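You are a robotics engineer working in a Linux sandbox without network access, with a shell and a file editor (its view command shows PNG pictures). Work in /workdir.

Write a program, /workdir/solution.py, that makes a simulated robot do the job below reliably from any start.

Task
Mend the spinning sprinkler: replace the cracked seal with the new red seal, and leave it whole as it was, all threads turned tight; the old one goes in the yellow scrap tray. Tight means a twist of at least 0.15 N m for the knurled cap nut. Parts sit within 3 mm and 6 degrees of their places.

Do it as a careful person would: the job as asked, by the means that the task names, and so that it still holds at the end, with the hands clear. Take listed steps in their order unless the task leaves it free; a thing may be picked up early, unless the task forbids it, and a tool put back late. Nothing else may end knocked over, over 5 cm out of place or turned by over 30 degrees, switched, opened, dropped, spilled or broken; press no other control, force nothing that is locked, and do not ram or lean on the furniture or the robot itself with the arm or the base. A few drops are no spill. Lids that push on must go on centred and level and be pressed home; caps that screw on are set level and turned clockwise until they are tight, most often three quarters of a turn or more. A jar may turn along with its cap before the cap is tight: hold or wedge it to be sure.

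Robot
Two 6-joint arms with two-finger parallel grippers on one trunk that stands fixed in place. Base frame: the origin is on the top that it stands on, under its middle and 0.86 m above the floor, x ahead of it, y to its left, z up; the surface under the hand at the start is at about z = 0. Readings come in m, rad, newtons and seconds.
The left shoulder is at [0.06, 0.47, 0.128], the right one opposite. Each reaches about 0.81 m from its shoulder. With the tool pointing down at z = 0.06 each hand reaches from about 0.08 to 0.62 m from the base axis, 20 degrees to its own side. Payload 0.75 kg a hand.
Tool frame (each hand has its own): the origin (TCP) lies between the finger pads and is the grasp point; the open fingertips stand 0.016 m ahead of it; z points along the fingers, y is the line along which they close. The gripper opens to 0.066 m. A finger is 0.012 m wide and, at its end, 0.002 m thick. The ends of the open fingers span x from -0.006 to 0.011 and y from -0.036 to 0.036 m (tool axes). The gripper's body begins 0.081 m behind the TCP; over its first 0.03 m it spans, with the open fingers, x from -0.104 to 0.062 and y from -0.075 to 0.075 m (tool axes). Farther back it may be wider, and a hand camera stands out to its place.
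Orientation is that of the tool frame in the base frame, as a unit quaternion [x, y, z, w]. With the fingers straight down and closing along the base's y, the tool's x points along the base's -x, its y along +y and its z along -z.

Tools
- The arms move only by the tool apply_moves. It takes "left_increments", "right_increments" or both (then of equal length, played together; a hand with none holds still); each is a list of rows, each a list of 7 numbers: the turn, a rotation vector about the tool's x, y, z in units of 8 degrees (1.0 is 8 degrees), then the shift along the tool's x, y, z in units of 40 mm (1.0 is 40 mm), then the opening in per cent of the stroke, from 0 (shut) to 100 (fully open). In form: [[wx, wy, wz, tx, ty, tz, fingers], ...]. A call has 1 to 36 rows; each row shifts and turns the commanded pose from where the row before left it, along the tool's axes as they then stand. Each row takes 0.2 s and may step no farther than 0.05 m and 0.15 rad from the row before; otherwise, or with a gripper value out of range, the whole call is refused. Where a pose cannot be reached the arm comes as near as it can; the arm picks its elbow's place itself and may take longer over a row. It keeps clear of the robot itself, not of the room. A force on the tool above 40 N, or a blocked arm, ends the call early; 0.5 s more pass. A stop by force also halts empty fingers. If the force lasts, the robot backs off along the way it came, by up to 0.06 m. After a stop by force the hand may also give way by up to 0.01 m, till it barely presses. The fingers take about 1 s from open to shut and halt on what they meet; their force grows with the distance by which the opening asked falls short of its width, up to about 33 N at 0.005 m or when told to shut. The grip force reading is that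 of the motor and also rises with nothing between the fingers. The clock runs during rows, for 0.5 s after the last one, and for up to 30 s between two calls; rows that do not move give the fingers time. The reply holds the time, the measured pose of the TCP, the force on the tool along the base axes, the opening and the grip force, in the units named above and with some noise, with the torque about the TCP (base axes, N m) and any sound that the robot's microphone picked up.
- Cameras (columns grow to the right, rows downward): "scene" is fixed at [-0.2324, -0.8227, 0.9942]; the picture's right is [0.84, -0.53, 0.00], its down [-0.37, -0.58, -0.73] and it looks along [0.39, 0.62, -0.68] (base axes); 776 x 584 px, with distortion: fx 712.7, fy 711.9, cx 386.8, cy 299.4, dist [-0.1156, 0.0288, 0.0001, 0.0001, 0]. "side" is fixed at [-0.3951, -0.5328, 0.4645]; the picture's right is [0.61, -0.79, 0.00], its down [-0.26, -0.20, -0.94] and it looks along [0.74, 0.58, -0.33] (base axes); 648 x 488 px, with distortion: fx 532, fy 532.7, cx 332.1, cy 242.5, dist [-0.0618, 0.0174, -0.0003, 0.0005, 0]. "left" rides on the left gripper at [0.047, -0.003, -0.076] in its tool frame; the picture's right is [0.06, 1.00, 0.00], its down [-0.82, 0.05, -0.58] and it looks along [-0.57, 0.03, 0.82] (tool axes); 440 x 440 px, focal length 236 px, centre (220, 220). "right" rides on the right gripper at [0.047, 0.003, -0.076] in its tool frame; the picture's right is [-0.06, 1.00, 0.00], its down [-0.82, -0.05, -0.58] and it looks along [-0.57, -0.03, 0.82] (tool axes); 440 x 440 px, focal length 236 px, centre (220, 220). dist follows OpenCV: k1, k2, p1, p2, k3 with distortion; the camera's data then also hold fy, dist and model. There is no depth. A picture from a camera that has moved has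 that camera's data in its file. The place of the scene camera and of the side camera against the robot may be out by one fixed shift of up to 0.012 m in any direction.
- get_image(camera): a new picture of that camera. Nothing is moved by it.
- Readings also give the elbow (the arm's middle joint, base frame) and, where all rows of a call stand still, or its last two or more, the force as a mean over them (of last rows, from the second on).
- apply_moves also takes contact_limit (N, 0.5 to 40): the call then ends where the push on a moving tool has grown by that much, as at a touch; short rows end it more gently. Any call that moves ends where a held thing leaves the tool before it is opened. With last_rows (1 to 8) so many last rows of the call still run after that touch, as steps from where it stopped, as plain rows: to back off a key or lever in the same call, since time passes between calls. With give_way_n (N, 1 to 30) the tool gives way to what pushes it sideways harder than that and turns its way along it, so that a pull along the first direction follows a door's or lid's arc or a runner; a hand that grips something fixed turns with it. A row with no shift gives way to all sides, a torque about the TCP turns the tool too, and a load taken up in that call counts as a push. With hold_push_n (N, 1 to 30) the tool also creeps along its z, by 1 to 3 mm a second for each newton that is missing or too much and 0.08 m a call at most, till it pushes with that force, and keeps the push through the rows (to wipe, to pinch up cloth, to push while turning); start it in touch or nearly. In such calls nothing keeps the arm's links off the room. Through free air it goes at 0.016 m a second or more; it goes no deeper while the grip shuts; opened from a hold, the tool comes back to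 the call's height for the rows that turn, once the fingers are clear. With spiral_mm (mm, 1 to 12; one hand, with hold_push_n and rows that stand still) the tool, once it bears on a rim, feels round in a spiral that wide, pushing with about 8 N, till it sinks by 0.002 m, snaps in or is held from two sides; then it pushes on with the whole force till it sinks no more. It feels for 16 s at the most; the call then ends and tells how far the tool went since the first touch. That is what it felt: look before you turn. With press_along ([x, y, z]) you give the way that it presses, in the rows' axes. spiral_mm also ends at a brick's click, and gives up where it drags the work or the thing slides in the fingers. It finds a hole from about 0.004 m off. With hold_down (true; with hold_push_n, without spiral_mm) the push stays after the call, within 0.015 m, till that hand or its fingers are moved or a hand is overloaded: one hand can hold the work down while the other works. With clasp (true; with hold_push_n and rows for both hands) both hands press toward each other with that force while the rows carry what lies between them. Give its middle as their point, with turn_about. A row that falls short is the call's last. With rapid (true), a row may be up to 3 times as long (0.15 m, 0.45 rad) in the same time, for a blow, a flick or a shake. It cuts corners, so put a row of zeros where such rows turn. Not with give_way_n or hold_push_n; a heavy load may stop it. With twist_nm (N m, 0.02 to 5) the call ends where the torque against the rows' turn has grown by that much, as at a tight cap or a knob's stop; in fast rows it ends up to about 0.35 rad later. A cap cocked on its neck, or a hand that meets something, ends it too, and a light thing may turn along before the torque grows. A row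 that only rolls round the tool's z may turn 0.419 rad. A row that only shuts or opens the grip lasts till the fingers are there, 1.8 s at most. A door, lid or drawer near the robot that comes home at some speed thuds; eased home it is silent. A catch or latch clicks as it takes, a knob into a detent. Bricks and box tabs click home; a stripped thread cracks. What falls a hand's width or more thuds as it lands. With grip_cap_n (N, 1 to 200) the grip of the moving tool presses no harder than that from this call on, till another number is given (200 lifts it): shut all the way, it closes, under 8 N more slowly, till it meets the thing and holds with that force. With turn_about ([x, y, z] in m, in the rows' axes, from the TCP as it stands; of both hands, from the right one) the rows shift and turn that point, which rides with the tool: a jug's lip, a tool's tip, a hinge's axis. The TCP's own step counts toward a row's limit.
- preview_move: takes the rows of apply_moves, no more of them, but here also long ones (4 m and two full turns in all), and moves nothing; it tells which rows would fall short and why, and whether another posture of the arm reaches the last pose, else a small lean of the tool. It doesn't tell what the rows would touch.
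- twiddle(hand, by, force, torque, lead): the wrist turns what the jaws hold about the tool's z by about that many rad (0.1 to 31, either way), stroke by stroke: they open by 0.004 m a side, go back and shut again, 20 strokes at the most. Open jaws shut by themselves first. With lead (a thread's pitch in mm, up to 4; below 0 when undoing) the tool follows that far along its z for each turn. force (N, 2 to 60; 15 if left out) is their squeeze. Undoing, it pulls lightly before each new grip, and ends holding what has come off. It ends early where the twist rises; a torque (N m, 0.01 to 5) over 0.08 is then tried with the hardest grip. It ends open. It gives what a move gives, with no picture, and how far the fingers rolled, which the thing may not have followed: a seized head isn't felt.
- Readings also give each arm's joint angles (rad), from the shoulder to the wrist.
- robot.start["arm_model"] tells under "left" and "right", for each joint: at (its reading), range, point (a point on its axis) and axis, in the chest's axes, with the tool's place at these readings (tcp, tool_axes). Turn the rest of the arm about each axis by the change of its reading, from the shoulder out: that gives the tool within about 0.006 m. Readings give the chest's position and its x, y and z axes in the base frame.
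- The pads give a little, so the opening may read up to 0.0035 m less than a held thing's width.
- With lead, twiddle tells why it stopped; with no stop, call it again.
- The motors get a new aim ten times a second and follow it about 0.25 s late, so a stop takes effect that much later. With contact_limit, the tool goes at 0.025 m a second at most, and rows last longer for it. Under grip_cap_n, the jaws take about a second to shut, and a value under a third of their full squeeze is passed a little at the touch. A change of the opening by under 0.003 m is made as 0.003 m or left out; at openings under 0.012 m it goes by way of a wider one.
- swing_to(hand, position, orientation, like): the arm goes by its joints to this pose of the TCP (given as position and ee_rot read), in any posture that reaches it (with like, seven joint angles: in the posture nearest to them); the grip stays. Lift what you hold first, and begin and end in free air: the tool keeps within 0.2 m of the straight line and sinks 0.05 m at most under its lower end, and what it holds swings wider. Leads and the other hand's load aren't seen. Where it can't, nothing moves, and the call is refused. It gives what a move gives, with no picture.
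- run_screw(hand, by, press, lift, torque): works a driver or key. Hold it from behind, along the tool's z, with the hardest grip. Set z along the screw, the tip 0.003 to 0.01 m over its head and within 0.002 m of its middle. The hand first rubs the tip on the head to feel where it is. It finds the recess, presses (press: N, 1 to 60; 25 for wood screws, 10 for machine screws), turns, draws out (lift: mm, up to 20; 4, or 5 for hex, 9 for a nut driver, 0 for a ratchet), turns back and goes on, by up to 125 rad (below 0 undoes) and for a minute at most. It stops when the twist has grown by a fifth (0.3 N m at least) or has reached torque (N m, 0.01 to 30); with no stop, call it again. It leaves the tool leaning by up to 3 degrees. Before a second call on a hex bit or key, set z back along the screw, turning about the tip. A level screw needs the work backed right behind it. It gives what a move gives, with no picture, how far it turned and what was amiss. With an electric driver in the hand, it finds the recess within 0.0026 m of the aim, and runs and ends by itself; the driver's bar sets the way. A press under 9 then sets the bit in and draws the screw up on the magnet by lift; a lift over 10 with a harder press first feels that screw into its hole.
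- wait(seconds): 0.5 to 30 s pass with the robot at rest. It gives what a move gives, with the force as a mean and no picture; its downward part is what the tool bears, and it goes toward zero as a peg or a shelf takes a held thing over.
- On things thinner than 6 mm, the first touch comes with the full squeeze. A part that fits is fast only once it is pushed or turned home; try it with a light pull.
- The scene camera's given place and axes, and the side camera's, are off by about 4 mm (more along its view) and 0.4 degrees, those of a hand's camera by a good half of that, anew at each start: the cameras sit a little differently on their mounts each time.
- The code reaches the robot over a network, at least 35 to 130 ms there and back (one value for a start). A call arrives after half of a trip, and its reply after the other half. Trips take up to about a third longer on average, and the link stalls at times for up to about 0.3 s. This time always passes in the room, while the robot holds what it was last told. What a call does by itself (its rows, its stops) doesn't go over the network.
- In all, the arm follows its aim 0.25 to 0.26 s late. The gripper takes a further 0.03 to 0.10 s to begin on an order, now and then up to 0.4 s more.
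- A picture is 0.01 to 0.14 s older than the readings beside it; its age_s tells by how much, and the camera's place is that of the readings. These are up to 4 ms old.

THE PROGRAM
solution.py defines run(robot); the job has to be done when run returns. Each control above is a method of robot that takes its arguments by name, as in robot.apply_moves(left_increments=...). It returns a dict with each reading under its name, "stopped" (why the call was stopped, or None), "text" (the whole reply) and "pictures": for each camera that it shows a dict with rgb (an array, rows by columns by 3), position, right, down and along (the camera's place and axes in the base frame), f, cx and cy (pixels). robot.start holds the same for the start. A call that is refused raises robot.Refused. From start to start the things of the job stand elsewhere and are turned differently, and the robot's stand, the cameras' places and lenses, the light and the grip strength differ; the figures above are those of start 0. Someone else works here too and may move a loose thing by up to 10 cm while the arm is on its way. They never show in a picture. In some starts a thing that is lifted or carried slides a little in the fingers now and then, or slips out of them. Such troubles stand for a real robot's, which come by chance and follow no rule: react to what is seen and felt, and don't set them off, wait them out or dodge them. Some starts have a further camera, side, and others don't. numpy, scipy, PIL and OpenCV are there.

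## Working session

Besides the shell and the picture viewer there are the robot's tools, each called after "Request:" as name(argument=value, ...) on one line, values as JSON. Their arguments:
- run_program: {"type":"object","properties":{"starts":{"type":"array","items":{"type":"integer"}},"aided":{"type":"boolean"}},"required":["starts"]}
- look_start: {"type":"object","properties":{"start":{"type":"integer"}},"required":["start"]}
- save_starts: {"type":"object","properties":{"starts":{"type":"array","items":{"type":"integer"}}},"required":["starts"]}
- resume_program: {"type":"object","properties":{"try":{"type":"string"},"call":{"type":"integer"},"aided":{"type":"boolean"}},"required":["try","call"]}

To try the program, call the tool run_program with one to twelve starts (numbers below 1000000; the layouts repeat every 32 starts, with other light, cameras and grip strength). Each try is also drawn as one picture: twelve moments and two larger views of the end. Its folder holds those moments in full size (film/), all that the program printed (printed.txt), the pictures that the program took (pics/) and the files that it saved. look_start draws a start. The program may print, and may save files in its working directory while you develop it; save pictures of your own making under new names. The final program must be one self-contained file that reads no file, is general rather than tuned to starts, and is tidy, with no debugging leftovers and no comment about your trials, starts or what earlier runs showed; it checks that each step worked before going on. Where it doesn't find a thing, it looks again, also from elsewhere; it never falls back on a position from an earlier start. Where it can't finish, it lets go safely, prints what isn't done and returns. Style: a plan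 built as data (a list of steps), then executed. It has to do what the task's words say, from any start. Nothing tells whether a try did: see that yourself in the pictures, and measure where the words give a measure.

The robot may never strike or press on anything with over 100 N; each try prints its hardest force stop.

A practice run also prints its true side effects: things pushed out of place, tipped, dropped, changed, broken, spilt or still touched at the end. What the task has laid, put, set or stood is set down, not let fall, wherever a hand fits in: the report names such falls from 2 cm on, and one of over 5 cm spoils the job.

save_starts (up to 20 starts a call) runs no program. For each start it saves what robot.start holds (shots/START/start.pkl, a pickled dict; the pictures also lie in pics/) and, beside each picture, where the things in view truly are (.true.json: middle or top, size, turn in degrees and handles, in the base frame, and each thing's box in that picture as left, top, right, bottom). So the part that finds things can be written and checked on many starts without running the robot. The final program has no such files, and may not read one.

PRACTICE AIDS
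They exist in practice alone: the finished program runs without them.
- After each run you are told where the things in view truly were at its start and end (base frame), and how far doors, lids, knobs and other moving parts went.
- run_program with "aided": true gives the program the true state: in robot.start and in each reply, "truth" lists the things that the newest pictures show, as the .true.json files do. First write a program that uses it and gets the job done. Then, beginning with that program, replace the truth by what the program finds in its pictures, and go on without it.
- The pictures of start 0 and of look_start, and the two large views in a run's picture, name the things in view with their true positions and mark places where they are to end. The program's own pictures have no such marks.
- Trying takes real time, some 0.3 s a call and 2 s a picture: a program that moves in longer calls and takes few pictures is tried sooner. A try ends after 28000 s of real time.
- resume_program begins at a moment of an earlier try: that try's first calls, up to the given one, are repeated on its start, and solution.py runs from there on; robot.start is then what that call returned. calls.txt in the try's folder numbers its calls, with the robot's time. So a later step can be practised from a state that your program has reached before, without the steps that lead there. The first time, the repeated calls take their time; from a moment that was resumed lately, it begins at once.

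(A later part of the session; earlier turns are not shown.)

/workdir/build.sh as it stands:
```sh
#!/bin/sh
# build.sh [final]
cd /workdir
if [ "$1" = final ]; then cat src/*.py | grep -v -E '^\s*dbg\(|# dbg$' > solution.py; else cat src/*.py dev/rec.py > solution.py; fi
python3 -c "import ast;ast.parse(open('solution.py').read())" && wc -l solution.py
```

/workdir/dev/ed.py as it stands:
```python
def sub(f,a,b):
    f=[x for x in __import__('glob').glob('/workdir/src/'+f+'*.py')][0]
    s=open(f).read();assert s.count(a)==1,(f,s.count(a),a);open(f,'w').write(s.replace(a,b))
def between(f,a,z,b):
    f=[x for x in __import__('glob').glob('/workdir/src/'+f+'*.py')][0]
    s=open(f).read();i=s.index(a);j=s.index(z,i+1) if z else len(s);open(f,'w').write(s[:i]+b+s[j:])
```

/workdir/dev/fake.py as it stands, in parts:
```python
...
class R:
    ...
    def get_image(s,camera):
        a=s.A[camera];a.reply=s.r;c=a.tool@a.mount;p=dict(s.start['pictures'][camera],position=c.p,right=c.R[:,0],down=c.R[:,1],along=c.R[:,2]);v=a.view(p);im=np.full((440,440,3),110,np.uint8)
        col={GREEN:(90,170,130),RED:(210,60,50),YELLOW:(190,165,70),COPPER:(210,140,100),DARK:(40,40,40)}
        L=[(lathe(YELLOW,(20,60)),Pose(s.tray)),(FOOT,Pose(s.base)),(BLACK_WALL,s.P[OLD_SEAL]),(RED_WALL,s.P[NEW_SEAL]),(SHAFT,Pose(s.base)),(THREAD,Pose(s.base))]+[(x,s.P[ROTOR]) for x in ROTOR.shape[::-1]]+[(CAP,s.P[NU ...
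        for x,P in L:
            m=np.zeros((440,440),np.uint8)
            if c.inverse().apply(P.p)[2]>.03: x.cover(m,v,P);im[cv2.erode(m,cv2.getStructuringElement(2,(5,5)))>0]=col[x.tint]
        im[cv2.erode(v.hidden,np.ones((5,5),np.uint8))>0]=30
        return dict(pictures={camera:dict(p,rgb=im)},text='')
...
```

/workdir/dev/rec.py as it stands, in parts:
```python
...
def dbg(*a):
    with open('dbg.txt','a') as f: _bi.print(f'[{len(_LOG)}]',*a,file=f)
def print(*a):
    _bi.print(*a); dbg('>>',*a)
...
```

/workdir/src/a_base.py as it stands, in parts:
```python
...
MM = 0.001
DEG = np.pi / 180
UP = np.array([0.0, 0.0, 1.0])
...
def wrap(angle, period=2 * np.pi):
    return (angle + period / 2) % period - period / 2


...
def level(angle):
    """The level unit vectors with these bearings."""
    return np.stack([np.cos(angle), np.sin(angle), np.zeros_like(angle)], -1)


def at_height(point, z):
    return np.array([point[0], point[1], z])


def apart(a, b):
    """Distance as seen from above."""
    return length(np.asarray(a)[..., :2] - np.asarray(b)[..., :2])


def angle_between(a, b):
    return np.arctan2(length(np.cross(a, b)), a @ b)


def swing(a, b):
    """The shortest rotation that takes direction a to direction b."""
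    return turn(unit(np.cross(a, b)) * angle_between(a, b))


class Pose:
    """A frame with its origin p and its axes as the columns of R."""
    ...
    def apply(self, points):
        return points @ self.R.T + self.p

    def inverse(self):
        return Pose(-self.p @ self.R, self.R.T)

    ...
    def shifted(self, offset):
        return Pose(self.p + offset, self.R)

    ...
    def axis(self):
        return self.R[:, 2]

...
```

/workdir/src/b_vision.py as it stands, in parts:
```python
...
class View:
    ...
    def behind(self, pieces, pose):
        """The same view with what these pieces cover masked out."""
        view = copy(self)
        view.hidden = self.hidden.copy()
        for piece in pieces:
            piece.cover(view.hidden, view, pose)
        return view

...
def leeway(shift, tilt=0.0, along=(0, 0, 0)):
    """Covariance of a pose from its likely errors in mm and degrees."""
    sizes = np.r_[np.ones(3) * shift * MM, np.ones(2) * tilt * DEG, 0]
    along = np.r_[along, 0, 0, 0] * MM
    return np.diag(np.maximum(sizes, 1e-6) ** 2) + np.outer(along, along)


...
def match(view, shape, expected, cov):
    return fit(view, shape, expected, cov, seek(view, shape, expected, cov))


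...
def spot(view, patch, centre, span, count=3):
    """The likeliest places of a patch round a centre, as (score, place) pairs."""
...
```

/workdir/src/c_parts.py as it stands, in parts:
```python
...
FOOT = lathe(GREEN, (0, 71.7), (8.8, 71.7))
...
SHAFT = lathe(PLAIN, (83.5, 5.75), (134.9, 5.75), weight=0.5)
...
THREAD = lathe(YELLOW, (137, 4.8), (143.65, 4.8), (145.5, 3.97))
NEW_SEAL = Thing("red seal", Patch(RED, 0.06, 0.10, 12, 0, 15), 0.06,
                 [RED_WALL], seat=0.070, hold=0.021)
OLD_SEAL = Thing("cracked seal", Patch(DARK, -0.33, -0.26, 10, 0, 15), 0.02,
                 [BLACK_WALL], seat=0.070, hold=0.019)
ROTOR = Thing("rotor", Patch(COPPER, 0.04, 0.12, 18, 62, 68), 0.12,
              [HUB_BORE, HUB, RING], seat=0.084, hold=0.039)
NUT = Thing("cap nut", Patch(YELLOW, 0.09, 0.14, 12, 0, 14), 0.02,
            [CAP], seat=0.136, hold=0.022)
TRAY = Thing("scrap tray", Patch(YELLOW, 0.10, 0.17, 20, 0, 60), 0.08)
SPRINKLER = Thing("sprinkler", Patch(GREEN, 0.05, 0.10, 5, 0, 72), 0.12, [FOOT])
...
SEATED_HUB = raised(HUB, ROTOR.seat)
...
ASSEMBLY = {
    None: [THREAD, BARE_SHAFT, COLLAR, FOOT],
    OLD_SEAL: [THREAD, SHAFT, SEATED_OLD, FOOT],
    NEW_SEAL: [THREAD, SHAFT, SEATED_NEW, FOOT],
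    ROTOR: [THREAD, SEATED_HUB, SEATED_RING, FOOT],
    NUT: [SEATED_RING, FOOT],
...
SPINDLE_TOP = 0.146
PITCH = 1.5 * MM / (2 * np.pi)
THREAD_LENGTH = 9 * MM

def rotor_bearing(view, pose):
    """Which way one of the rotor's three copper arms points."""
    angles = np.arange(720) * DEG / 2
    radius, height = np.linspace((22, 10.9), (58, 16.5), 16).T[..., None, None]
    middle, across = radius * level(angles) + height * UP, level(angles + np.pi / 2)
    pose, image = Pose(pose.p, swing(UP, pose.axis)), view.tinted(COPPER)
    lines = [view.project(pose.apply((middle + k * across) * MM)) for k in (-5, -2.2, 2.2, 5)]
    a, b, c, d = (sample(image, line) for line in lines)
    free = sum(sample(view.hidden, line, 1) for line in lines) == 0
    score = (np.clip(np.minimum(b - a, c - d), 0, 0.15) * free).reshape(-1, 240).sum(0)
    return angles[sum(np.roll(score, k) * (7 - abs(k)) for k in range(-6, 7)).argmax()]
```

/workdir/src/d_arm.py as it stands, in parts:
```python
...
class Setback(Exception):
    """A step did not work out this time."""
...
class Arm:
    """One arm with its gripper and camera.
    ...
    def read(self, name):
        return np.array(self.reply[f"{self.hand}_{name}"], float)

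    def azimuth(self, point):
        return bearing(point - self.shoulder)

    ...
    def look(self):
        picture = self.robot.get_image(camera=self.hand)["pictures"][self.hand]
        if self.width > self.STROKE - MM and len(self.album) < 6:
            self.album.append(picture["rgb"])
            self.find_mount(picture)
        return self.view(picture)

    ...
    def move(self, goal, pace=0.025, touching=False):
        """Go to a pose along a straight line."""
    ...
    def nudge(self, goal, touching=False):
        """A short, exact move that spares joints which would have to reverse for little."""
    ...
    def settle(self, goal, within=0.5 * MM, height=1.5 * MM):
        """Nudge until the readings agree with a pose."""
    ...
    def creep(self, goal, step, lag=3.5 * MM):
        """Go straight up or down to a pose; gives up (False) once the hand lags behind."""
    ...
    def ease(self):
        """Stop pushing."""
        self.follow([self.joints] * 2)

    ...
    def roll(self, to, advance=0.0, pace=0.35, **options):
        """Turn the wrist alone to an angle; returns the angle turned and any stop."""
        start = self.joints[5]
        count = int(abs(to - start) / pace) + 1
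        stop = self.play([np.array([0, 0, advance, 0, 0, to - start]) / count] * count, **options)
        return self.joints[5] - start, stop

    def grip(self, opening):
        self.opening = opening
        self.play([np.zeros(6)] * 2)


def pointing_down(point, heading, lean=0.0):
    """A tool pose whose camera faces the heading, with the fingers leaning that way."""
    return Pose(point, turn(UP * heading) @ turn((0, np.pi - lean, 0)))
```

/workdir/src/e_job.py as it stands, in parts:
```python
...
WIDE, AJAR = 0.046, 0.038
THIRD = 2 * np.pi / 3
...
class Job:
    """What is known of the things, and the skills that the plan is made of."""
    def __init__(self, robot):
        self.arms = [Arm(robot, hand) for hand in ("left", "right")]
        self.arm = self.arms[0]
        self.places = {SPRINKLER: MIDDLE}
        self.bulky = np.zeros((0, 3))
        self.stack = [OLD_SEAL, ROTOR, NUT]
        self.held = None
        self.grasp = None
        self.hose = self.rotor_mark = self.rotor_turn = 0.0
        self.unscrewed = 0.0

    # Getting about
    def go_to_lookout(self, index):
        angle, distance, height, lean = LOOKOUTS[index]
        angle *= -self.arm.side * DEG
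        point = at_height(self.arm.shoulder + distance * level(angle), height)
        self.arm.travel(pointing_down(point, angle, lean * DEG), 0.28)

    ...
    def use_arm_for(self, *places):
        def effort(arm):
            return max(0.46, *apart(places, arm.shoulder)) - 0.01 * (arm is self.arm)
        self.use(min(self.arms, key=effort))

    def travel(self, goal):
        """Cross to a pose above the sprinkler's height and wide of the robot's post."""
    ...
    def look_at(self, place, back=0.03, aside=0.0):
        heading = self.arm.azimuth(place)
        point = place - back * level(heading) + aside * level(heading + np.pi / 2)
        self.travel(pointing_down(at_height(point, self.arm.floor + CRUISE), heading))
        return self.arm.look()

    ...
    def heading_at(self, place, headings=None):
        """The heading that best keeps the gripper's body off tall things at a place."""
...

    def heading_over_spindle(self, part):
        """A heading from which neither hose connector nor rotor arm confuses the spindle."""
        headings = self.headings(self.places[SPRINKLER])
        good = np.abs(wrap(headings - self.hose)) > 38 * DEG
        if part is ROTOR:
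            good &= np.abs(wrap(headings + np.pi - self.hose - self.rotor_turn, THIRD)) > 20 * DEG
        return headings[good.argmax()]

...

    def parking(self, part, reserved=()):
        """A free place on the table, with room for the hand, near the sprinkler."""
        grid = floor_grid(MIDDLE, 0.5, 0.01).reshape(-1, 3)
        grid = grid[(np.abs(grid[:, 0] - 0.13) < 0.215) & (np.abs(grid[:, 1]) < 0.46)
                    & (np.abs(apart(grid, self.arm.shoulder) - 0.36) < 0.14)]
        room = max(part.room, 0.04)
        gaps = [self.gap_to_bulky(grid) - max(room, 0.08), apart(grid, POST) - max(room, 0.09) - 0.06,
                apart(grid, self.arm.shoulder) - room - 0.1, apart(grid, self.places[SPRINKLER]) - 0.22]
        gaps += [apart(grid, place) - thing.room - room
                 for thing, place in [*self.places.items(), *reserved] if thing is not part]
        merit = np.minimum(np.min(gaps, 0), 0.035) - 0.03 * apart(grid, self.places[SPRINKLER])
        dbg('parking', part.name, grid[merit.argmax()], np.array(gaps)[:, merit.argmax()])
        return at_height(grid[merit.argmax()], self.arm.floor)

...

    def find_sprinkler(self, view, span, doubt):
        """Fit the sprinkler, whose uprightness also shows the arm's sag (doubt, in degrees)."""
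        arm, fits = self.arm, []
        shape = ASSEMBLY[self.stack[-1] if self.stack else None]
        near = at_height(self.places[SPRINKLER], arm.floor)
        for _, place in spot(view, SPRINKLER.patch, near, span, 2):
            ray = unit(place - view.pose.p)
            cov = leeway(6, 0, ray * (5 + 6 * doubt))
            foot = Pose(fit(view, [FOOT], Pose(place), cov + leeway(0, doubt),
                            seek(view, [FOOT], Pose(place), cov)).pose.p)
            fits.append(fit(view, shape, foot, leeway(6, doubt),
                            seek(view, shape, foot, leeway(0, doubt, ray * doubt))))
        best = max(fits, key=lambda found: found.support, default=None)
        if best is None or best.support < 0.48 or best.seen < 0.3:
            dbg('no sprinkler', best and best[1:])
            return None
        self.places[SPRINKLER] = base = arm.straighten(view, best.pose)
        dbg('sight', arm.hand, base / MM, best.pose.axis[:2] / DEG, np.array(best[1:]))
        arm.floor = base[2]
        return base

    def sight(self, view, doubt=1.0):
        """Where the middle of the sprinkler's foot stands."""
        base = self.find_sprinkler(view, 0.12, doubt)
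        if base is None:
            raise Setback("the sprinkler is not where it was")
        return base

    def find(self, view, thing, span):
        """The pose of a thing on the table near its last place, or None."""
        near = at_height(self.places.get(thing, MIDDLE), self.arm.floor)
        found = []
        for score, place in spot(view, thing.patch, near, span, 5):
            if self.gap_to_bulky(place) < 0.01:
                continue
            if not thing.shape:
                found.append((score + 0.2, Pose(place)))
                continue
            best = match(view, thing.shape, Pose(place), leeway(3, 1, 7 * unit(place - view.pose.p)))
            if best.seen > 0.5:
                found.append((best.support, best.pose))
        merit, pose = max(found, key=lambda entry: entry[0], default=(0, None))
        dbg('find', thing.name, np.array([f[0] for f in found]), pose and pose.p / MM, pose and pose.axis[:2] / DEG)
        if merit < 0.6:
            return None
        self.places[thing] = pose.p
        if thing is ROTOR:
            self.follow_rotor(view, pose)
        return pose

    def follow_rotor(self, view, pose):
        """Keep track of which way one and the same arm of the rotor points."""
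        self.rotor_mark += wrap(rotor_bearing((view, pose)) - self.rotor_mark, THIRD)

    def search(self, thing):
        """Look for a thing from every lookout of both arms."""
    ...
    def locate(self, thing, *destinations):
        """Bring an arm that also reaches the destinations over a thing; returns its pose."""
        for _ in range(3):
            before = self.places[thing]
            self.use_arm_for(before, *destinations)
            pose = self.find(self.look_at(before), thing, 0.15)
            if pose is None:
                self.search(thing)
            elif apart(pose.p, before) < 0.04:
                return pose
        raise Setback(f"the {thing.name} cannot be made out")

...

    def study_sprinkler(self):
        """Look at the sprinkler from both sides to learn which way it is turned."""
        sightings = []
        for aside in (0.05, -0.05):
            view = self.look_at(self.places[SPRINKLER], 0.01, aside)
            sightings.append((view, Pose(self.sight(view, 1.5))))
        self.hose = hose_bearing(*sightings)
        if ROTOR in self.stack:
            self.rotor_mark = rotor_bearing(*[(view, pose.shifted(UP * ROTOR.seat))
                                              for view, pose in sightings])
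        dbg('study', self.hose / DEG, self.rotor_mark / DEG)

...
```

```bash
cd /workdir && python3 - <<'E'
exec(open('dev/ed.py').read())
sub('e','''        self.held = None
        self.grasp = None
        self.hose = self.rotor_mark = self.rotor_turn = 0.0
        self.unscrewed = 0.0
''','''        self.rise = 0.0          # how far above its seat the topmost part of the stack is
        self.held = None
        self.grasp = None        # the held part's pose in the tool frame
        self.lean = 0.0          # how the fingers were meant to lean against it
        self.rotor_home = None   # which way one arm of the rotor pointed at first
        self.rotor_mark = 0.0    # which way that arm points now
''')
between('e','    def heading_over_spindle','    def parking','''    def heading_over_spindle(self):
        """A heading from which no rotor arm lies in line with the spindle."""
        headings = self.headings(self.places[SPRINKLER])
        return headings[np.argmax(np.abs(wrap(headings - self.rotor_home, THIRD / 2)) > 22 * DEG)]

    def lean_for(self, part, *places):
        """The least lean of the fingers that reaches over the spindle and to the places."""
        def stretch(lean):
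            return max(Arm.EASY_STRETCH, *(arm.stretch(pointing_down(point, arm.azimuth(point), lean))
                                           for point in (top, *places)))
        arm = self.arm
        top = at_height(self.places[SPRINKLER], arm.floor + SPINDLE_TOP + part.hold + 0.02)
        return min(np.arange(0, 21, 4) * DEG, key=stretch)

''')
sub('e','''    def parking(self, part, reserved=()):
        """A free place on the table, with room for the hand, near the sprinkler."""
''','''    def parking(self, part):
        """A free place on the table, with room for the hand, near the sprinkler."""
        taken = {thing: place for thing, place in self.places.items() if thing is not part}
        if part is NUT and ROTOR in self.stack:
            taken[ROTOR] = self.parking(ROTOR)
''')
sub('e','''thing.room - room
                 for thing, place in [*self.places.items(), *reserved] if thing is not part]''','thing.room - room for thing, place in taken.items()]')
sub('e','def find_sprinkler(self, view, span, doubt):','def find_sprinkler(self, view, span, doubt, shape=None):')
sub('e','shape = ASSEMBLY[self','shape = shape or ASSEMBLY[self')
between('e','    def sight(','    def find(','''    def sight(self, view, doubt, shape=None):
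        """Where the middle of the sprinkler's foot stands."""
        base = self.find_sprinkler(view, 0.15, doubt, shape)
        if base is None:
            raise Setback("the sprinkler cannot be made out")
        return base

''')
sub('e','rotor_bearing((view, pose))','rotor_bearing(view, pose)')
sub('e','''                self.search(thing)

    def study''','''                self.search(thing)
        self.locate(TRAY)

    def study''')
between('e','    def study_sprinkler',None,'''    def is_on_spindle(self, view, part, expected, doubt):
        """Whether a part is seen on the spindle within doubt (mm) of a rise; notes its rise."""
        base = self.places[SPRINKLER]
        view = view.behind({NUT: [SEATED_HUB], ROTOR: [THREAD]}.get(part, [THREAD, SHAFT]), Pose(base))
        found = match(view, part.shape, Pose(base + UP * (part.seat + expected)),
                      leeway((0.3 + doubt / 30, 0.3 + doubt / 30, doubt), 0.7))
        dbg('on spindle', part.name, (found.pose.p - base - UP * part.seat) / MM, np.array(found[1:]))
        if found.support < 0.45 or found.seen < 0.25:
            return False
        self.rise = found.pose.p[2] - base[2] - part.seat
        return True

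    def trace(self, part):
        """Find out whether a part that left the fingers is on the spindle."""
        if part in self.stack:
            self.stack.remove(part)
        self.places[part] = self.arm.tool.p
        self.arm.grip(WIDE)
        view = self.look_at(self.places[SPRINKLER])
        self.sight(view, 0.1, [FOOT])
        span = SPINDLE_TOP - part.seat
        if self.is_on_spindle(view, part, span / 2, span / MM / 2):
            self.note_on_spindle(part)

    def note_on_spindle(self, part):
        self.places.pop(part, None)
        if part not in self.stack:
            self.stack.append(part)

    # Handling parts

    def plan_grasp(self, part, lean):
        """Choose how the part is to sit in the tool frame."""
        tool = pointing_down(np.zeros(3), 0, lean)
        pads = tool.apply(np.array([0.5 * MM if part is NUT else 2 * MM, 0, 0.015]))
        self.grasp, self.lean = tool.inverse() @ Pose(pads - UP * (part.hold - 0.015)), lean

    def carrying(self, point, heading):
        """The tool's pose when the part in its grasp stands upright on a point."""
        turned = pointing_down(point, heading).R
        turned = swing(turned @ self.grasp.axis, UP) @ turned
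        return Pose(point - turned @ self.grasp.p, turned)

    @property
    def underside(self):
        """Where the middle of the held part's underside is."""
        return self.arm.tool.apply(self.grasp.p)

    def is_holding(self):
        return self.arm.opening == 0 and 0.023 < self.arm.width < 0.033

    def close_on(self, part):
        self.arm.grip(0)
        dbg('grip', part.name, self.arm.width, self.arm.read('grip_force'))
        self.held = part
        if not self.is_holding():
            raise Setback(f"the fingers missed the {part.name}")

    def check_grasp(self):
        """Measure how the held part sits; returns the view with that part masked out."""
        part = self.held
        if not self.is_holding():
            raise Setback(f"the {part.name} has slipped out")
        view = self.arm.look()
        expected = view.tool @ self.grasp
        found = match(view, part.shape, expected, leeway(1.2, 1.0 if part is ROTOR else 0))
        slid = match(view, part.shape, expected, leeway((4, 0.7, 4), (2, 8)))
        dbg('free', (view.tool.inverse() @ slid.pose).p / MM, (view.tool.inverse() @ slid.pose).axis[:2] / DEG, np.array(slid[1:]))
        if slid.support > max(found.support + 0.15, 0.6):
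            found = slid
        dbg('held', part.name, (view.tool.inverse() @ found.pose).p / MM, (view.tool.inverse() @ found.pose).axis[:2] / DEG, np.array(found[1:]))
        if found.support < 0.4:
            raise Setback(f"the {part.name} sits askew in the fingers")
        self.grasp = view.tool.inverse() @ found.pose
        return view.behind(part.shape, found.pose)

    def let_go(self, height):
        """Open and rise straight to a height above the table."""
        arm = self.arm
        arm.ease()
        arm.grip(max(AJAR, arm.opening))
        self.held = None
        arm.move(Pose(at_height(arm.tool.p, max(arm.floor + height, arm.tool.p[2])), arm.tool.R), 0.015)

    def pick_up(self, part, destination):
        """Take a part from the table in the grasp that its destination needs."""
        place = self.locate(part, destination).p
        arm, headings = self.arm, self.headings(place)
        if part is ROTOR:
            wanted = self.heading_over_spindle() + self.rotor_mark - self.rotor_home
            misses = np.abs(wrap(headings - wanted, THIRD)) + 0.2 * np.abs(wrap(headings - wanted))
            headings = headings[[misses.argmin()]]
        heading = self.heading_at(place, headings)
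        self.plan_grasp(part, self.lean_for(part, place))
        arm.grip(WIDE)
        for gap in (0.07, 0.03):
            self.travel(self.carrying(place + UP * gap, heading))
            pose = self.find(arm.look(), part, 0.04)
            if pose is None or apart(pose.p, place) > gap / 3:
                raise Setback(f"the {part.name} is no longer where it was")
            place = pose.p
        arm.move(self.carrying(place + UP * 8 * MM, heading), 0.01)
        arm.settle(self.carrying(place, heading), 0.8 * MM, 1.2 * MM)
        self.close_on(part)
        arm.move(arm.tool.shifted(UP * 0.03), 0.01)
        self.check_grasp()

    def put_down(self, place):
        """Lower the held part until it stands, and let it go."""
        arm, part, heading = self.arm, self.held, self.heading_at(place)
        if part is ROTOR:
            self.rotor_mark += heading - arm.heading
        self.travel(self.carrying(place + UP * 0.04, heading))
        arm.move(self.carrying(place + UP * 0.012, heading), 0.01)
        if arm.creep(self.carrying(place - UP * 0.025, heading), 3 * MM, 4.5 * MM):
            raise Setback(f"the {part.name} met no surface")
        self.places[part] = self.underside
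        self.let_go(0.1)

    def grip_on_spindle(self, part, *destinations):
        """Grip a seal or the rotor where it sits; returns the hand's heading."""
        self.use_arm_for(self.places[SPRINKLER], *destinations)
        arm = self.arm
        arm.grip(WIDE)
        view = self.look_at(self.places[SPRINKLER])
        base = self.sight(view, 1.5)
        if part is ROTOR:
            self.follow_rotor(view, Pose(base + UP * (part.seat + self.rise)))
            if self.rotor_home is None:
                self.rotor_home = self.rotor_mark
        heading = self.heading_over_spindle()
        self.plan_grasp(part, self.lean_for(part, *destinations))
        self.travel(self.carrying(base + UP * (0.175 - part.hold), heading))
        if apart(base, self.sight(arm.look(), 0.5)) > 0.01:
            raise Setback("the sprinkler is no longer where it was")
        place = self.places[SPRINKLER] + UP * (part.seat + self.rise)
        arm.move(self.carrying(place + UP * 8 * MM, heading), 0.012)
        arm.settle(self.carrying(place, heading), 0.7 * MM)
        self.close_on(part)
        return heading

    def grip_nut(self, roll):
        """Turn the open hand to a roll angle and grip the nut on the spindle's axis."""
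        self.plan_grasp(NUT, 0)
        tool = self.arm.tool
        if self.held and angle_between(tool.axis, -UP) < 2 * DEG:
            self.arm.grip(AJAR)
        else:
            self.let_go(0.2)
            self.use_arm_for(self.places[SPRINKLER])
            self.arm.grip(WIDE)
            base = self.sight(self.look_at(self.places[SPRINKLER]), 1.5)
            self.travel(self.carrying(base + UP * 0.175, self.arm.azimuth(base)))
        arm = self.arm
        arm.roll(roll)
        view = arm.look()
        base = self.sight(view, 0.3)
        if apart(base, arm.tool.p) > 0.02:
            raise Setback("the sprinkler is no longer where it was")
        self.is_on_spindle(view, NUT, self.rise, 1.5)
        arm.settle(self.carrying(base + UP * (NUT.seat + self.rise), arm.heading), 0.7 * MM)
        self.close_on(NUT)

    # Taking the sprinkler apart

    def unscrew(self):
        """Undo the nut stroke by stroke until a light pull lifts it off."""
        for _ in range(12):
            self.grip_nut(Arm.ROLL)
            arm = self.arm
            turned, stop = arm.roll(-Arm.ROLL, -2 * Arm.ROLL * PITCH)
            self.rise -= turned * PITCH
            dbg('stroke', self.rise / MM, stop, arm.read('moment'), arm.width)
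            if self.rise > THREAD_LENGTH:
                start = arm.tool
                if arm.creep(start.shifted(UP * 0.016), 3 * MM, 5 * MM):
                    return
                arm.nudge(start)
        raise Setback("the cap nut does not come off")

    def pull_off(self, part):
        heading = self.grip_on_spindle(part, *([self.places[TRAY]] if part is OLD_SEAL else []))
        self.arm.move(self.carrying(self.places[SPRINKLER] + UP * (SPINDLE_TOP + 0.015), heading), 5 * MM)

    def take_off(self, part):
        if part is NUT:
            self.unscrew()
        else:
            self.pull_off(part)
        self.stack.remove(part)
        self.rise = 0.0
        self.check_grasp()

    def set_aside(self, part):
        if part in self.stack:
            self.take_off(part)
        if self.held:
            self.put_down(self.parking(part))
            if self.find(self.arm.look(), part, 0.04):
                return
        self.locate(part)

    def is_in_tray(self, part):
        self.arm.grip(Arm.STROKE)
        tray = self.locate(TRAY).p
        dbg('in tray', spot(self.arm.look(), part.patch, tray, 0.055, 1))
        return any(score > 0.4 for score, _ in spot(self.arm.look(), part.patch, tray, 0.055, 1))

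    def scrap(self, part):
        if part in self.stack:
            self.take_off(part)
        elif not self.held:
            if self.is_in_tray(part):
                return
            self.pick_up(part, self.places[TRAY])
        tray = self.find(self.look_at(self.places[TRAY]), TRAY, 0.15)
        if tray:
            self.travel(self.carrying(tray.p + UP * 0.06, self.heading_at(tray.p)))
            tray = self.find(self.check_grasp(), TRAY, 0.15)
        if tray is None or apart(tray.p, self.underside) > 0.025:
            raise Setback("the scrap tray is no longer where it was")
        self.put_down(at_height(self.underside, tray.p[2] + 4 * MM))
        if not self.is_in_tray(part):
            raise Setback(f"the {part.name} is not in the tray")

    # Putting it together

    def line_up(self, part):
        """Fetch a part and hold it just over the spindle's tip; returns the hand's heading."""
        if not self.held:
            self.pick_up(part, self.places[SPRINKLER])
        arm, heading = self.arm, self.heading_over_spindle()
        base = at_height(self.places[SPRINKLER], arm.floor)
        self.travel(self.carrying(base + UP * (SPINDLE_TOP + 0.035) + 0.015 * level(heading), heading))
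        for gap, doubt in ((0.02, 1.5), (8 * MM, 0.3), (4 * MM, 0.15)):
            view = self.check_grasp()
            base = self.sight(view, doubt)
            if part is ROTOR and gap > 5 * MM:
                seen = rotor_bearing(view, view.tool @ self.grasp)
                heading = arm.heading + wrap(self.rotor_home - seen, THIRD)
                self.rotor_mark = self.rotor_home
            goal = self.carrying(base + UP * (SPINDLE_TOP + gap), heading)
            if gap > 0.01:
                arm.move(goal, 0.01)
            elif apart(goal.p, arm.tool.p) > 0.015:
                raise Setback("the sprinkler is no longer where it was")
            else:
                arm.settle(goal, 0.4 * MM if gap < 5 * MM else 1.5 * MM, 2 * MM)
            dbg('  lined', (arm.tool.p - goal.p) / MM)
        return heading

    def feel_in(self, goal, step, lag):
        """Sink to a pose, rubbing round in small circles wherever the part catches."""
        arm = self.arm
        while not arm.creep(goal, step, lag):
            caught = arm.tool.p[2]
            arm.look()  # dbg
            for index in range(18):
                offset = level(arm.heading + index * 1.1) * (0.8 + 0.12 * index) * MM
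                arm.nudge(Pose(at_height(goal.p + offset, caught - lag), goal.R), touching=True)
                dbg('   rub', offset[:2] / MM, (arm.tool.p - at_height(goal.p, caught)) / MM)
                if arm.tool.p[2] < caught - 1.8 * MM:
                    goal = Pose(at_height(arm.tool.p, goal.p[2]), goal.R)
                    break
            else:
                raise Setback(f"the {self.held.name} catches on the spindle")

    def slide_on(self, part):
        if part not in self.stack or self.rise > 2 * MM:
            heading = self.grip_on_spindle(part) if part in self.stack else self.line_up(part)
            arm, base = self.arm, self.places[SPRINKLER]
            for height, step, lag in ((SPINDLE_TOP - 0.02, 2, 4), (part.seat + 4 * MM, 5, 9)):
                if self.underside[2] > base[2] + height:
                    self.feel_in(self.carrying(base + UP * height, heading), step * MM, lag * MM)
                    base = at_height(self.underside, base[2])
            arm.creep(arm.tool.shifted(-UP * 0.02), 4 * MM, 9 * MM)
            self.note_on_spindle(part)
            self.rise = 0.0
        self.let_go(0.175)
        view = self.arm.look()
        self.sight(view, 0.5)
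        if not self.is_on_spindle(view, part, 0.0, 3):
            self.trace(part)
        if part not in self.stack or self.rise > 2 * MM:
            raise Setback(f"the {part.name} is not on its seat")

    def start_nut(self):
        """Set the nut on the thread and turn it backward a little, so that it lies level."""
        heading = self.line_up(NUT)
        arm, base = self.arm, self.places[SPRINKLER]
        arm.creep(self.carrying(base + UP * NUT.seat, heading), 2 * MM)
        rest = at_height(base, self.underside[2] - 2 * MM)
        dbg('nut rests', (rest[2] - base[2]) / MM + 2)
        arm.look()  # dbg
        if not self.lean:
            for angle in (0.5, 1.0, 1.5):
                arm.move(self.carrying(rest, heading - angle), touching=True)
        arm.ease()
        self.note_on_spindle(NUT)
        self.rise = THREAD_LENGTH

    def screw_on(self):
        if NUT not in self.stack:
            self.start_nut()
        stops = 0
        for stroke in range(14):
            self.grip_nut(-Arm.ROLL)
            turned, stop = self.arm.roll(Arm.ROLL, 2 * Arm.ROLL * PITCH, 0.25, twist_nm=TWIST)
            stuck = stroke > 2 and self.rise > THREAD_LENGTH - MM
            self.rise -= turned * PITCH
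            dbg('stroke', self.rise / MM, turned, stop, self.arm.read('moment'), self.arm.width)
            tight = "torque" in (stop or "")
            stops += tight
            if tight and self.rise < 1.5 * MM:
                return self.let_go(0.2)
            if stuck or stops == 3:
                break
        self.take_off(NUT)
        raise Setback("the cap nut does not run down its thread")

    def inspect(self):
        self.use_arm_for(self.places[SPRINKLER])
        self.arm.grip(Arm.STROKE)
        view = self.look_at(self.places[SPRINKLER], 0.02)
        self.sight(view, 1.0)
        if not self.is_on_spindle(view, NUT, 0.0, 3) or self.rise > 2.5 * MM:
            raise Setback("the cap nut is not seen on its seat")

    def withdraw(self):
        if self.held:
            self.put_down(self.parking(self.held))
        self.go_to_lookout(0)

    # After a setback

    def recover(self, regrasp):
        """Get the hand clear and find out what has become of the part that it had."""
        arm, part = self.arm, self.held
        arm.ease()
        if part and self.is_holding() and not (part is NUT and NUT in self.stack):
            lift = max(arm.floor + SPINDLE_TOP + 0.02 - self.underside[2], 0)
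            free = (apart(self.underside, self.places[SPRINKLER]) > 0.01
                    or arm.creep(arm.tool.shifted(UP * lift), 6 * MM, 0.014))
            if free and self.is_holding():
                if part in self.stack:
                    self.stack.remove(part)
                    self.rise = 0.0
                if regrasp:
                    self.put_down(self.parking(part))
                return
        self.let_go(0.2)
        if part:
            self.trace(part)


Step = namedtuple("Step", "title skill arguments", defaults=[()])

PLAN = [
    Step("find the things", Job.survey),
    Step("unscrew the cap nut and set it aside", Job.set_aside, (NUT,)),
    Step("lift off the rotor and set it aside", Job.set_aside, (ROTOR,)),
    Step("put the cracked seal in the scrap tray", Job.scrap, (OLD_SEAL,)),
    Step("fit the red seal", Job.slide_on, (NEW_SEAL,)),
    Step("put the rotor back", Job.slide_on, (ROTOR,)),
    Step("screw the cap nut tight", Job.screw_on),
    Step("look the sprinkler over", Job.inspect),
    Step("take the hands away", Job.withdraw),
]
ATTEMPTS = 6


def carry_out(job, step, refusal):
    """Try a step until it has worked.  Every second retry takes the part afresh."""
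    for attempt in range(ATTEMPTS):
        dbg('=====', step.title, job.arm.reply['time_s'])
        try:
            if job.troubled:
                job.recover(regrasp=attempt % 2 == 0)
                job.troubled = False
            step.skill(job, *step.arguments)
            return True
        except (Setback, refusal) as trouble:
            print(f"{step.title}: {trouble}")
            job.troubled = True
    return False


def run(robot):
    job = Job(robot)
    for index, step in enumerate(PLAN):
        if not carry_out(job, step, robot.Refused):
            carry_out(job, PLAN[-1], robot.Refused)
            print("Not done: " + "; ".join(step.title for step in PLAN[index:-1] or PLAN[-1:]))
            return
    print("The sprinkler is mended.")
''')
sub('e',"        self.rotor_mark = 0.0    # which way that arm points now\n","        self.rotor_mark = 0.0    # which way that arm points now\n        self.troubled = False\n")
sub('e',"THIRD = ","TWIST = 0.22\nTHIRD = ")
E
./build.sh && python3 dev/fake.py 0 2>&1 | tail -5
```

```text
1397 solution.py
Traceback (most recent call last):
  File "/workdir/dev/fake.py", line 6, in <module>
    Arm.SLACK=Arm.SLACK*1e-3;Arm.DROOP=Arm.DROOP*0;Arm.NOT_WORTH_REVERSING=Arm.SLACK*0
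              ^^^^^^^^^
AttributeError: type object 'Arm' has no attribute 'SLACK'
```

```bash
cd /workdir && sed -i 's/^Arm.SLACK=.*/Arm.softness=lambda s,j:np.array([[1e-6]*6,[0]*6]);Arm.NOT_WORTH_REVERSING=np.zeros(6)/' dev/fake.py && python3 dev/fake.py 0 2>&1 | tail -5
```

```text
  File "<string>", line 1371, in f
  File "/workdir/dev/fake.py", line 19, in get_image
    if c.inverse().apply(P.p)[2]>.03: x.cover(m,v,P);im[cv2.erode(m,cv2.getStructuringElement(2,(5,5)))>0]=col[x.tint]
                                                                                                           ~~~^^^^^^^^
KeyError: (0, 0, 0, 0)
```

```bash
cd /workdir && sed -i 's/DARK:(40,40,40)}/DARK:(40,40,40),PLAIN:(120,110,50),GOLD:(250,220,130)}/; s/(FOOT,Pose(s.base)),/(FOOT,Pose(s.base)),(COLLAR,Pose(s.base)),/; s/.stopped.:.twist./"stopped":"torque"/' dev/fake.py && python3 dev/fake.py 0 2>&1 | tail -8
```

```text
put the rotor back: the sprinkler cannot be made out
put the rotor back: the sprinkler cannot be made out
put the rotor back: the sprinkler cannot be made out
put the rotor back: the sprinkler cannot be made out
put the rotor back: the sprinkler cannot be made out
put the rotor back: the sprinkler cannot be made out
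Not done: put the rotor back; screw the cap nut tight; look the sprinkler over
```

Request:
run_program(starts=[2,5,7,8,9,10,11,12,13,14], aided=true)

```text
start 2: the program ran to its end; ended at 629 s after 448 calls; force stops 0; side effects: none; picture: runs/016_start2/film.png
truly, at the start (base frame, m): sprinkler foot middle [0.144, -0.047, 0.073], turned -84.0 degrees; red seal middle [0.208, 0.166, 0.011], turned -78.0 degrees; sprinkler rotor middle [0.13, -0.047, 0.125], turned -84.0 degrees; knurled cap nut middle [0.138, -0.047, 0.149], turned -84.0 degrees; cracked seal middle [0.138, -0.047, 0.077], turned -84.0 degrees; yellow scrap tray top [0.258, -0.253, 0.004], turned -93.0 degrees; sprinkler leaflet middle [0.441, -0.157, 0.133], turned -92.0 degrees; yellow scrap tray middle [0.258, -0.253, 0.014], turned -93.0 degrees
truly, at the end (base frame, m): sprinkler foot middle [0.144, -0.047, 0.073], turned -84.0 degrees; red seal middle [0.138, -0.047, 0.077], turned -61.0 degrees; sprinkler rotor middle [0.13, -0.047, 0.125], turned -83.0 degrees; knurled cap nut middle [0.138, -0.047, 0.149], turned -146.0 degrees; cracked seal middle [0.245, -0.253, 0.011], turned -103.0 degrees; yellow scrap tray top [0.259, -0.252, 0.004], turned -93.0 degrees; yellow scrap tray middle [0.259, -0.252, 0.014], turned -93.0 degrees; sprinkler leaflet middle [0.441, -0.157, 0.133], turned -92.0 degrees; spares dish middle [0.208, 0.165, 0.004], turned -78.0 degrees
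The sprinkler is mended.

start 5: the program ran to its end; ended at 607 s after 405 calls; force stops 0; side effects: none; picture: runs/016_start5/film.png
truly, at the start (base frame, m): sprinkler foot middle [0.172, -0.038, 0.073], turned -81.0 degrees; red seal middle [0.154, 0.169, 0.011], turned -70.0 degrees; sprinkler rotor middle [0.159, -0.038, 0.125], turned -81.0 degrees; knurled cap nut middle [0.167, -0.039, 0.149], turned -81.0 degrees; cracked seal middle [0.167, -0.039, 0.077], turned -81.0 degrees; yellow scrap tray top [0.16, -0.2, 0.004], turned -92.0 degrees; sprinkler leaflet middle [0.502, -0.149, 0.133], turned -111.0 degrees; yellow scrap tray middle [0.16, -0.2, 0.014], turned -92.0 degrees; spares dish middle [0.154, 0.169, 0.004], turned -70.0 degrees
truly, at the end (base frame, m): sprinkler foot middle [0.171, -0.036, 0.073], turned -83.0 degrees; red seal middle [0.166, -0.037, 0.077], turned -58.0 degrees; sprinkler rotor middle [0.157, -0.036, 0.125], turned -83.0 degrees; knurled cap nut middle [0.165, -0.037, 0.149], turned 71.0 degrees; cracked seal middle [0.158, -0.208, 0.011], turned -74.0 degrees; yellow scrap tray top [0.16, -0.2, 0.004], turned -92.0 degrees; yellow scrap tray middle [0.16, -0.2, 0.014], turned -92.0 degrees; spares dish middle [0.154, 0.169, 0.004], turned -70.0 degrees; sprinkler leaflet middle [0.502, -0.149, 0.133], turned -111.0 degrees
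screw the cap nut tight: the cap nut is no longer where it was
The sprinkler is mended.

start 7: the program ran to its end; ended at 626 s after 422 calls; force stops 0; side effects: none; picture: runs/016_start7/film.png
truly, at the start (base frame, m): sprinkler foot middle [0.193, -0.045, 0.073], turned -81.0 degrees; red seal middle [0.191, 0.155, 0.011], turned -55.0 degrees; sprinkler rotor middle [0.18, -0.046, 0.125], turned -81.0 degrees; knurled cap nut middle [0.188, -0.046, 0.149], turned -81.0 degrees; cracked seal middle [0.188, -0.046, 0.077], turned -81.0 degrees; yellow scrap tray top [0.227, -0.238, 0.004], turned -74.0 degrees; sprinkler leaflet middle [0.459, -0.275, 0.133], turned -84.0 degrees; yellow scrap tray middle [0.227, -0.238, 0.014], turned -74.0 degrees; spares dish middle [0.191, 0.155, 0.004], turned -55.0 degrees
truly, at the end (base frame, m): sprinkler foot middle [0.188, -0.043, 0.073], turned -82.0 degrees; red seal middle [0.183, -0.043, 0.077], turned -67.0 degrees; sprinkler rotor middle [0.175, -0.042, 0.125], turned -84.0 degrees; knurled cap nut middle [0.183, -0.043, 0.149], turned 177.0 degrees; cracked seal middle [0.216, -0.235, 0.011], turned -95.0 degrees; yellow scrap tray top [0.227, -0.237, 0.004], turned -74.0 degrees; sprinkler leaflet middle [0.459, -0.275, 0.133], turned -84.0 degrees; yellow scrap tray middle [0.227, -0.237, 0.014], turned -74.0 degrees; spares dish middle [0.192, 0.155, 0.004], turned -55.0 degrees
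put the rotor back: the right arm was stopped: stopped in row 7 (right hand): the held thing left the tool; the commanded pose is now the measured one
The sprinkler is mended.

start 8: the program ran to its end; ended at 551 s after 375 calls; force stops 0; side effects: none; picture: runs/016_start8/film.png
truly, at the start (base frame, m): sprinkler foot middle [0.341, -0.043, 0.073], turned -88.0 degrees; red seal middle [0.04, 0.128, 0.011], turned -115.0 degrees; sprinkler rotor middle [0.327, -0.042, 0.125], turned -88.0 degrees; knurled cap nut middle [0.336, -0.043, 0.149], turned -88.0 degrees; cracked seal middle [0.336, -0.043, 0.077], turned -88.0 degrees; yellow scrap tray top [0.307, -0.236, 0.004], turned -76.0 degrees; yellow scrap tray middle [0.307, -0.236, 0.014], turned -76.0 degrees; sprinkler leaflet middle [0.591, -0.221, 0.133], turned -101.0 degrees; spares dish middle [0.04, 0.128, 0.004], turned -115.0 degrees
truly, at the end (base frame, m): sprinkler foot middle [0.339, -0.043, 0.073], turned -86.0 degrees; red seal middle [0.334, -0.043, 0.077], turned -169.0 degrees; sprinkler rotor middle [0.325, -0.042, 0.125], turned -85.0 degrees; knurled cap nut middle [0.462, -0.259, 0.013], turned 56.0 degrees; cracked seal middle [0.291, -0.235, 0.011], turned -95.0 degrees; yellow scrap tray top [0.307, -0.236, 0.004], turned -76.0 degrees; yellow scrap tray middle [0.307, -0.236, 0.014], turned -76.0 degrees; sprinkler leaflet middle [0.591, -0.221, 0.133], turned -101.0 degrees
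unscrew the cap nut and set it aside: the right arm was stopped: stopped in row 4 (right hand): the held thing left the tool; the commanded pose is now the measured one
lift off the rotor and set it aside: the right arm was stopped: stopped in row 17 (right hand): the held thing left the tool; the commanded pose is now the measured one
screw the cap nut tight: the cap nut is no longer where it was
screw the cap nut tight: the cap nut is no longer where it was
screw the cap nut tight: the cap nut is no longer where it was
screw the cap nut tight: the cap nut is no longer where it was
screw the cap nut tight: the cap nut is no longer where it was
screw the cap nut tight: the cap nut is no longer where it was
Not done: screw the cap nut tight; look the sprinkler over

start 9: the program ran to its end; ended at 678 s after 428 calls; force stops 0; side effects: none; picture: runs/016_start9/film.png
truly, at the start (base frame, m): sprinkler foot middle [0.304, 0.022, 0.073], turned -84.0 degrees; red seal middle [0.085, 0.098, 0.011], turned -94.0 degrees; sprinkler rotor middle [0.29, 0.022, 0.125], turned -84.0 degrees; knurled cap nut middle [0.298, 0.021, 0.149], turned -84.0 degrees; cracked seal middle [0.298, 0.021, 0.077], turned -84.0 degrees; yellow scrap tray top [0.106, -0.185, 0.004], turned -110.0 degrees; sprinkler leaflet middle [0.491, -0.358, 0.133], turned -76.0 degrees; spares dish middle [0.085, 0.098, 0.004], turned -94.0 degrees; yellow scrap tray middle [0.106, -0.185, 0.014], turned -110.0 degrees
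truly, at the end (base frame, m): sprinkler foot middle [0.304, 0.023, 0.073], turned -82.0 degrees; red seal middle [0.298, 0.022, 0.077], turned -118.0 degrees; sprinkler rotor middle [0.29, 0.022, 0.125], turned -82.0 degrees; knurled cap nut middle [0.298, 0.022, 0.149], turned 84.0 degrees; cracked seal middle [0.101, -0.194, 0.011], turned -63.0 degrees; yellow scrap tray top [0.103, -0.181, 0.004], turned -110.0 degrees; sprinkler leaflet middle [0.491, -0.358, 0.133], turned -76.0 degrees; yellow scrap tray middle [0.103, -0.181, 0.014], turned -110.0 degrees
unscrew the cap nut and set it aside: the cap nut has slipped out
The sprinkler is mended.

start 10: the program ran to its end; ended at 375 s after 263 calls; force stops 2, the hardest at 42 N; side effects: none; picture: runs/016_start10/film.png
truly, at the start (base frame, m): sprinkler foot middle [0.158, -0.092, 0.073], turned -93.0 degrees; red seal middle [0.24, 0.083, 0.011], turned -57.0 degrees; sprinkler rotor middle [0.145, -0.089, 0.125], turned -93.0 degrees; knurled cap nut middle [0.152, -0.091, 0.149], turned -93.0 degrees; cracked seal middle [0.152, -0.091, 0.077], turned -93.0 degrees; yellow scrap tray top [0.222, -0.27, 0.004], turned -111.0 degrees; sprinkler leaflet middle [0.61, -0.227, 0.133], turned -96.0 degrees; yellow scrap tray middle [0.222, -0.27, 0.014], turned -111.0 degrees
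truly, at the end (base frame, m): sprinkler foot middle [0.158, -0.095, 0.073], turned -97.0 degrees; red seal middle [0.24, 0.083, 0.011], turned -57.0 degrees; sprinkler rotor middle [0.338, -0.452, 0.041], turned -157.0 degrees; knurled cap nut middle [-0.051, -0.249, 0.013], turned -142.0 degrees; cracked seal middle [0.341, -0.225, 0.007], turned -108.0 degrees; yellow scrap tray top [0.223, -0.268, 0.004], turned -111.0 degrees; yellow scrap tray middle [0.223, -0.268, 0.014], turned -111.0 degrees; spares dish middle [0.24, 0.083, 0.004], turned -57.0 degrees; sprinkler leaflet middle [0.61, -0.227, 0.133], turned -96.0 degrees
put the cracked seal in the scrap tray: the right arm was stopped: stopped in row 3 (right hand): the force on the tool passed its limit at 41 N (the readings are from after the stop); the commanded pose is now the measured one
put the cracked seal in the scrap tray: the right arm was stopped: stopped in row 3 (right hand): the force on the tool passed its limit at 42 N (the readings are from after the stop); the commanded pose is now the measured one
put the cracked seal in the scrap tray: the cracked seal is no longer where it was
put the cracked seal in the scrap tray: the cracked seal is no longer where it was
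put the cracked seal in the scrap tray: the cracked seal is no longer where it was
put the cracked seal in the scrap tray: the cracked seal is no longer where it was
Not done: put the cracked seal in the scrap tray; fit the red seal; put the rotor back; screw the cap nut tight; look the sprinkler over

start 11: the program ran to its end; ended at 577 s after 389 calls; force stops 0; side effects: none; picture: runs/016_start11/film.png
truly, at the start (base frame, m): sprinkler foot middle [0.179, -0.034, 0.073], turned -80.0 degrees; red seal middle [0.206, 0.159, 0.011], turned -116.0 degrees; sprinkler rotor middle [0.166, -0.035, 0.125], turned -80.0 degrees; knurled cap nut middle [0.174, -0.035, 0.149], turned -80.0 degrees; cracked seal middle [0.174, -0.035, 0.077], turned -80.0 degrees; yellow scrap tray top [0.164, -0.243, 0.004], turned -62.0 degrees; yellow scrap tray middle [0.164, -0.243, 0.014], turned -62.0 degrees; sprinkler leaflet middle [0.603, -0.248, 0.133], turned -95.0 degrees
truly, at the end (base frame, m): sprinkler foot middle [0.179, -0.034, 0.073], turned -80.0 degrees; red seal middle [0.174, -0.035, 0.077], turned -130.0 degrees; sprinkler rotor middle [0.165, -0.035, 0.125], turned -80.0 degrees; knurled cap nut middle [0.174, -0.035, 0.149], turned -145.0 degrees; cracked seal middle [0.159, -0.246, 0.011], turned -87.0 degrees; yellow scrap tray top [0.164, -0.243, 0.004], turned -62.0 degrees; yellow scrap tray middle [0.164, -0.243, 0.014], turned -62.0 degrees; spares dish middle [0.207, 0.16, 0.004], turned -116.0 degrees; sprinkler leaflet middle [0.603, -0.248, 0.133], turned -95.0 degrees
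The sprinkler is mended.

start 12: the program ran to its end; ended at 590 s after 412 calls; force stops 0; side effects: none; picture: runs/016_start12/film.png
truly, at the start (base frame, m): sprinkler foot middle [0.223, -0.088, 0.073], turned -83.0 degrees; red seal middle [0.134, 0.077, 0.011], turned -89.0 degrees; sprinkler rotor middle [0.209, -0.088, 0.125], turned -83.0 degrees; knurled cap nut middle [0.217, -0.089, 0.149], turned -83.0 degrees; cracked seal middle [0.217, -0.089, 0.077], turned -83.0 degrees; yellow scrap tray top [0.218, -0.272, 0.004], turned -84.0 degrees; sprinkler leaflet middle [0.454, -0.372, 0.133], turned -84.0 degrees; yellow scrap tray middle [0.218, -0.272, 0.014], turned -84.0 degrees
truly, at the end (base frame, m): sprinkler foot middle [0.223, -0.088, 0.073], turned -83.0 degrees; red seal middle [0.217, -0.088, 0.077], turned -105.0 degrees; sprinkler rotor middle [0.209, -0.089, 0.125], turned -77.0 degrees; knurled cap nut middle [0.217, -0.089, 0.149], turned 147.0 degrees; cracked seal middle [0.202, -0.271, 0.011], turned -95.0 degrees; yellow scrap tray top [0.219, -0.271, 0.004], turned -84.0 degrees; sprinkler leaflet middle [0.454, -0.372, 0.133], turned -84.0 degrees; yellow scrap tray middle [0.219, -0.271, 0.014], turned -84.0 degrees
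put the cracked seal in the scrap tray: the scrap tray is no longer where it was
screw the cap nut tight: the cap nut is no longer where it was
The sprinkler is mended.

start 13: the program ran to its end; ended at 559 s after 380 calls; force stops 0; side effects: none; picture: runs/016_start13/film.png
truly, at the start (base frame, m): sprinkler foot middle [0.312, -0.123, 0.073], turned -94.0 degrees; red seal middle [0.146, -0.05, 0.011], turned -83.0 degrees; sprinkler rotor middle [0.299, -0.12, 0.125], turned -94.0 degrees; knurled cap nut middle [0.307, -0.122, 0.149], turned -94.0 degrees; cracked seal middle [0.307, -0.122, 0.077], turned -94.0 degrees; yellow scrap tray top [0.309, -0.284, 0.004], turned -75.0 degrees; yellow scrap tray middle [0.309, -0.284, 0.014], turned -75.0 degrees; sprinkler leaflet middle [0.561, -0.255, 0.133], turned -82.0 degrees
truly, at the end (base frame, m): sprinkler foot middle [0.312, -0.123, 0.073], turned -94.0 degrees; red seal middle [0.307, -0.122, 0.077], turned -106.0 degrees; sprinkler rotor middle [0.299, -0.12, 0.125], turned -96.0 degrees; knurled cap nut middle [0.307, -0.122, 0.149], turned 139.0 degrees; cracked seal middle [0.294, -0.285, 0.011], turned -110.0 degrees; yellow scrap tray top [0.311, -0.283, 0.004], turned -75.0 degrees; yellow scrap tray middle [0.311, -0.283, 0.014], turned -75.0 degrees; sprinkler leaflet middle [0.561, -0.255, 0.133], turned -82.0 degrees
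The sprinkler is mended.

start 14: the program ran to its end; ended at 685 s after 450 calls; force stops 0; side effects: none; picture: runs/016_start14/film.png
truly, at the start (base frame, m): sprinkler foot middle [0.282, -0.01, 0.073], turned -89.0 degrees; red seal middle [0.208, 0.142, 0.011], turned -62.0 degrees; sprinkler rotor middle [0.269, -0.009, 0.125], turned -89.0 degrees; knurled cap nut middle [0.277, -0.01, 0.149], turned -89.0 degrees; cracked seal middle [0.277, -0.01, 0.077], turned -89.0 degrees; yellow scrap tray top [0.224, -0.254, 0.004], turned -112.0 degrees; yellow scrap tray middle [0.224, -0.254, 0.014], turned -112.0 degrees; spares dish middle [0.208, 0.142, 0.004], turned -62.0 degrees; sprinkler leaflet middle [0.608, -0.211, 0.133], turned -96.0 degrees
truly, at the end (base frame, m): sprinkler foot middle [0.282, -0.01, 0.073], turned -91.0 degrees; red seal middle [0.277, -0.01, 0.077], turned -67.0 degrees; sprinkler rotor middle [0.269, -0.009, 0.125], turned -90.0 degrees; knurled cap nut middle [0.277, -0.01, 0.149], turned -174.0 degrees; cracked seal middle [0.226, -0.264, 0.011], turned -102.0 degrees; yellow scrap tray top [0.228, -0.254, 0.004], turned -112.0 degrees; yellow scrap tray middle [0.228, -0.254, 0.014], turned -112.0 degrees; spares dish middle [0.209, 0.142, 0.004], turned -62.0 degrees; sprinkler leaflet middle [0.608, -0.211, 0.133], turned -96.0 degrees
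put the rotor back: the right arm was stopped: stopped in row 4 (right hand): the held thing left the tool; the commanded pose is now the measured one
put the rotor back: the right arm was stopped: stopped in row 5 (right hand): the held thing left the tool; the commanded pose is now the measured one
The sprinkler is mended.
```

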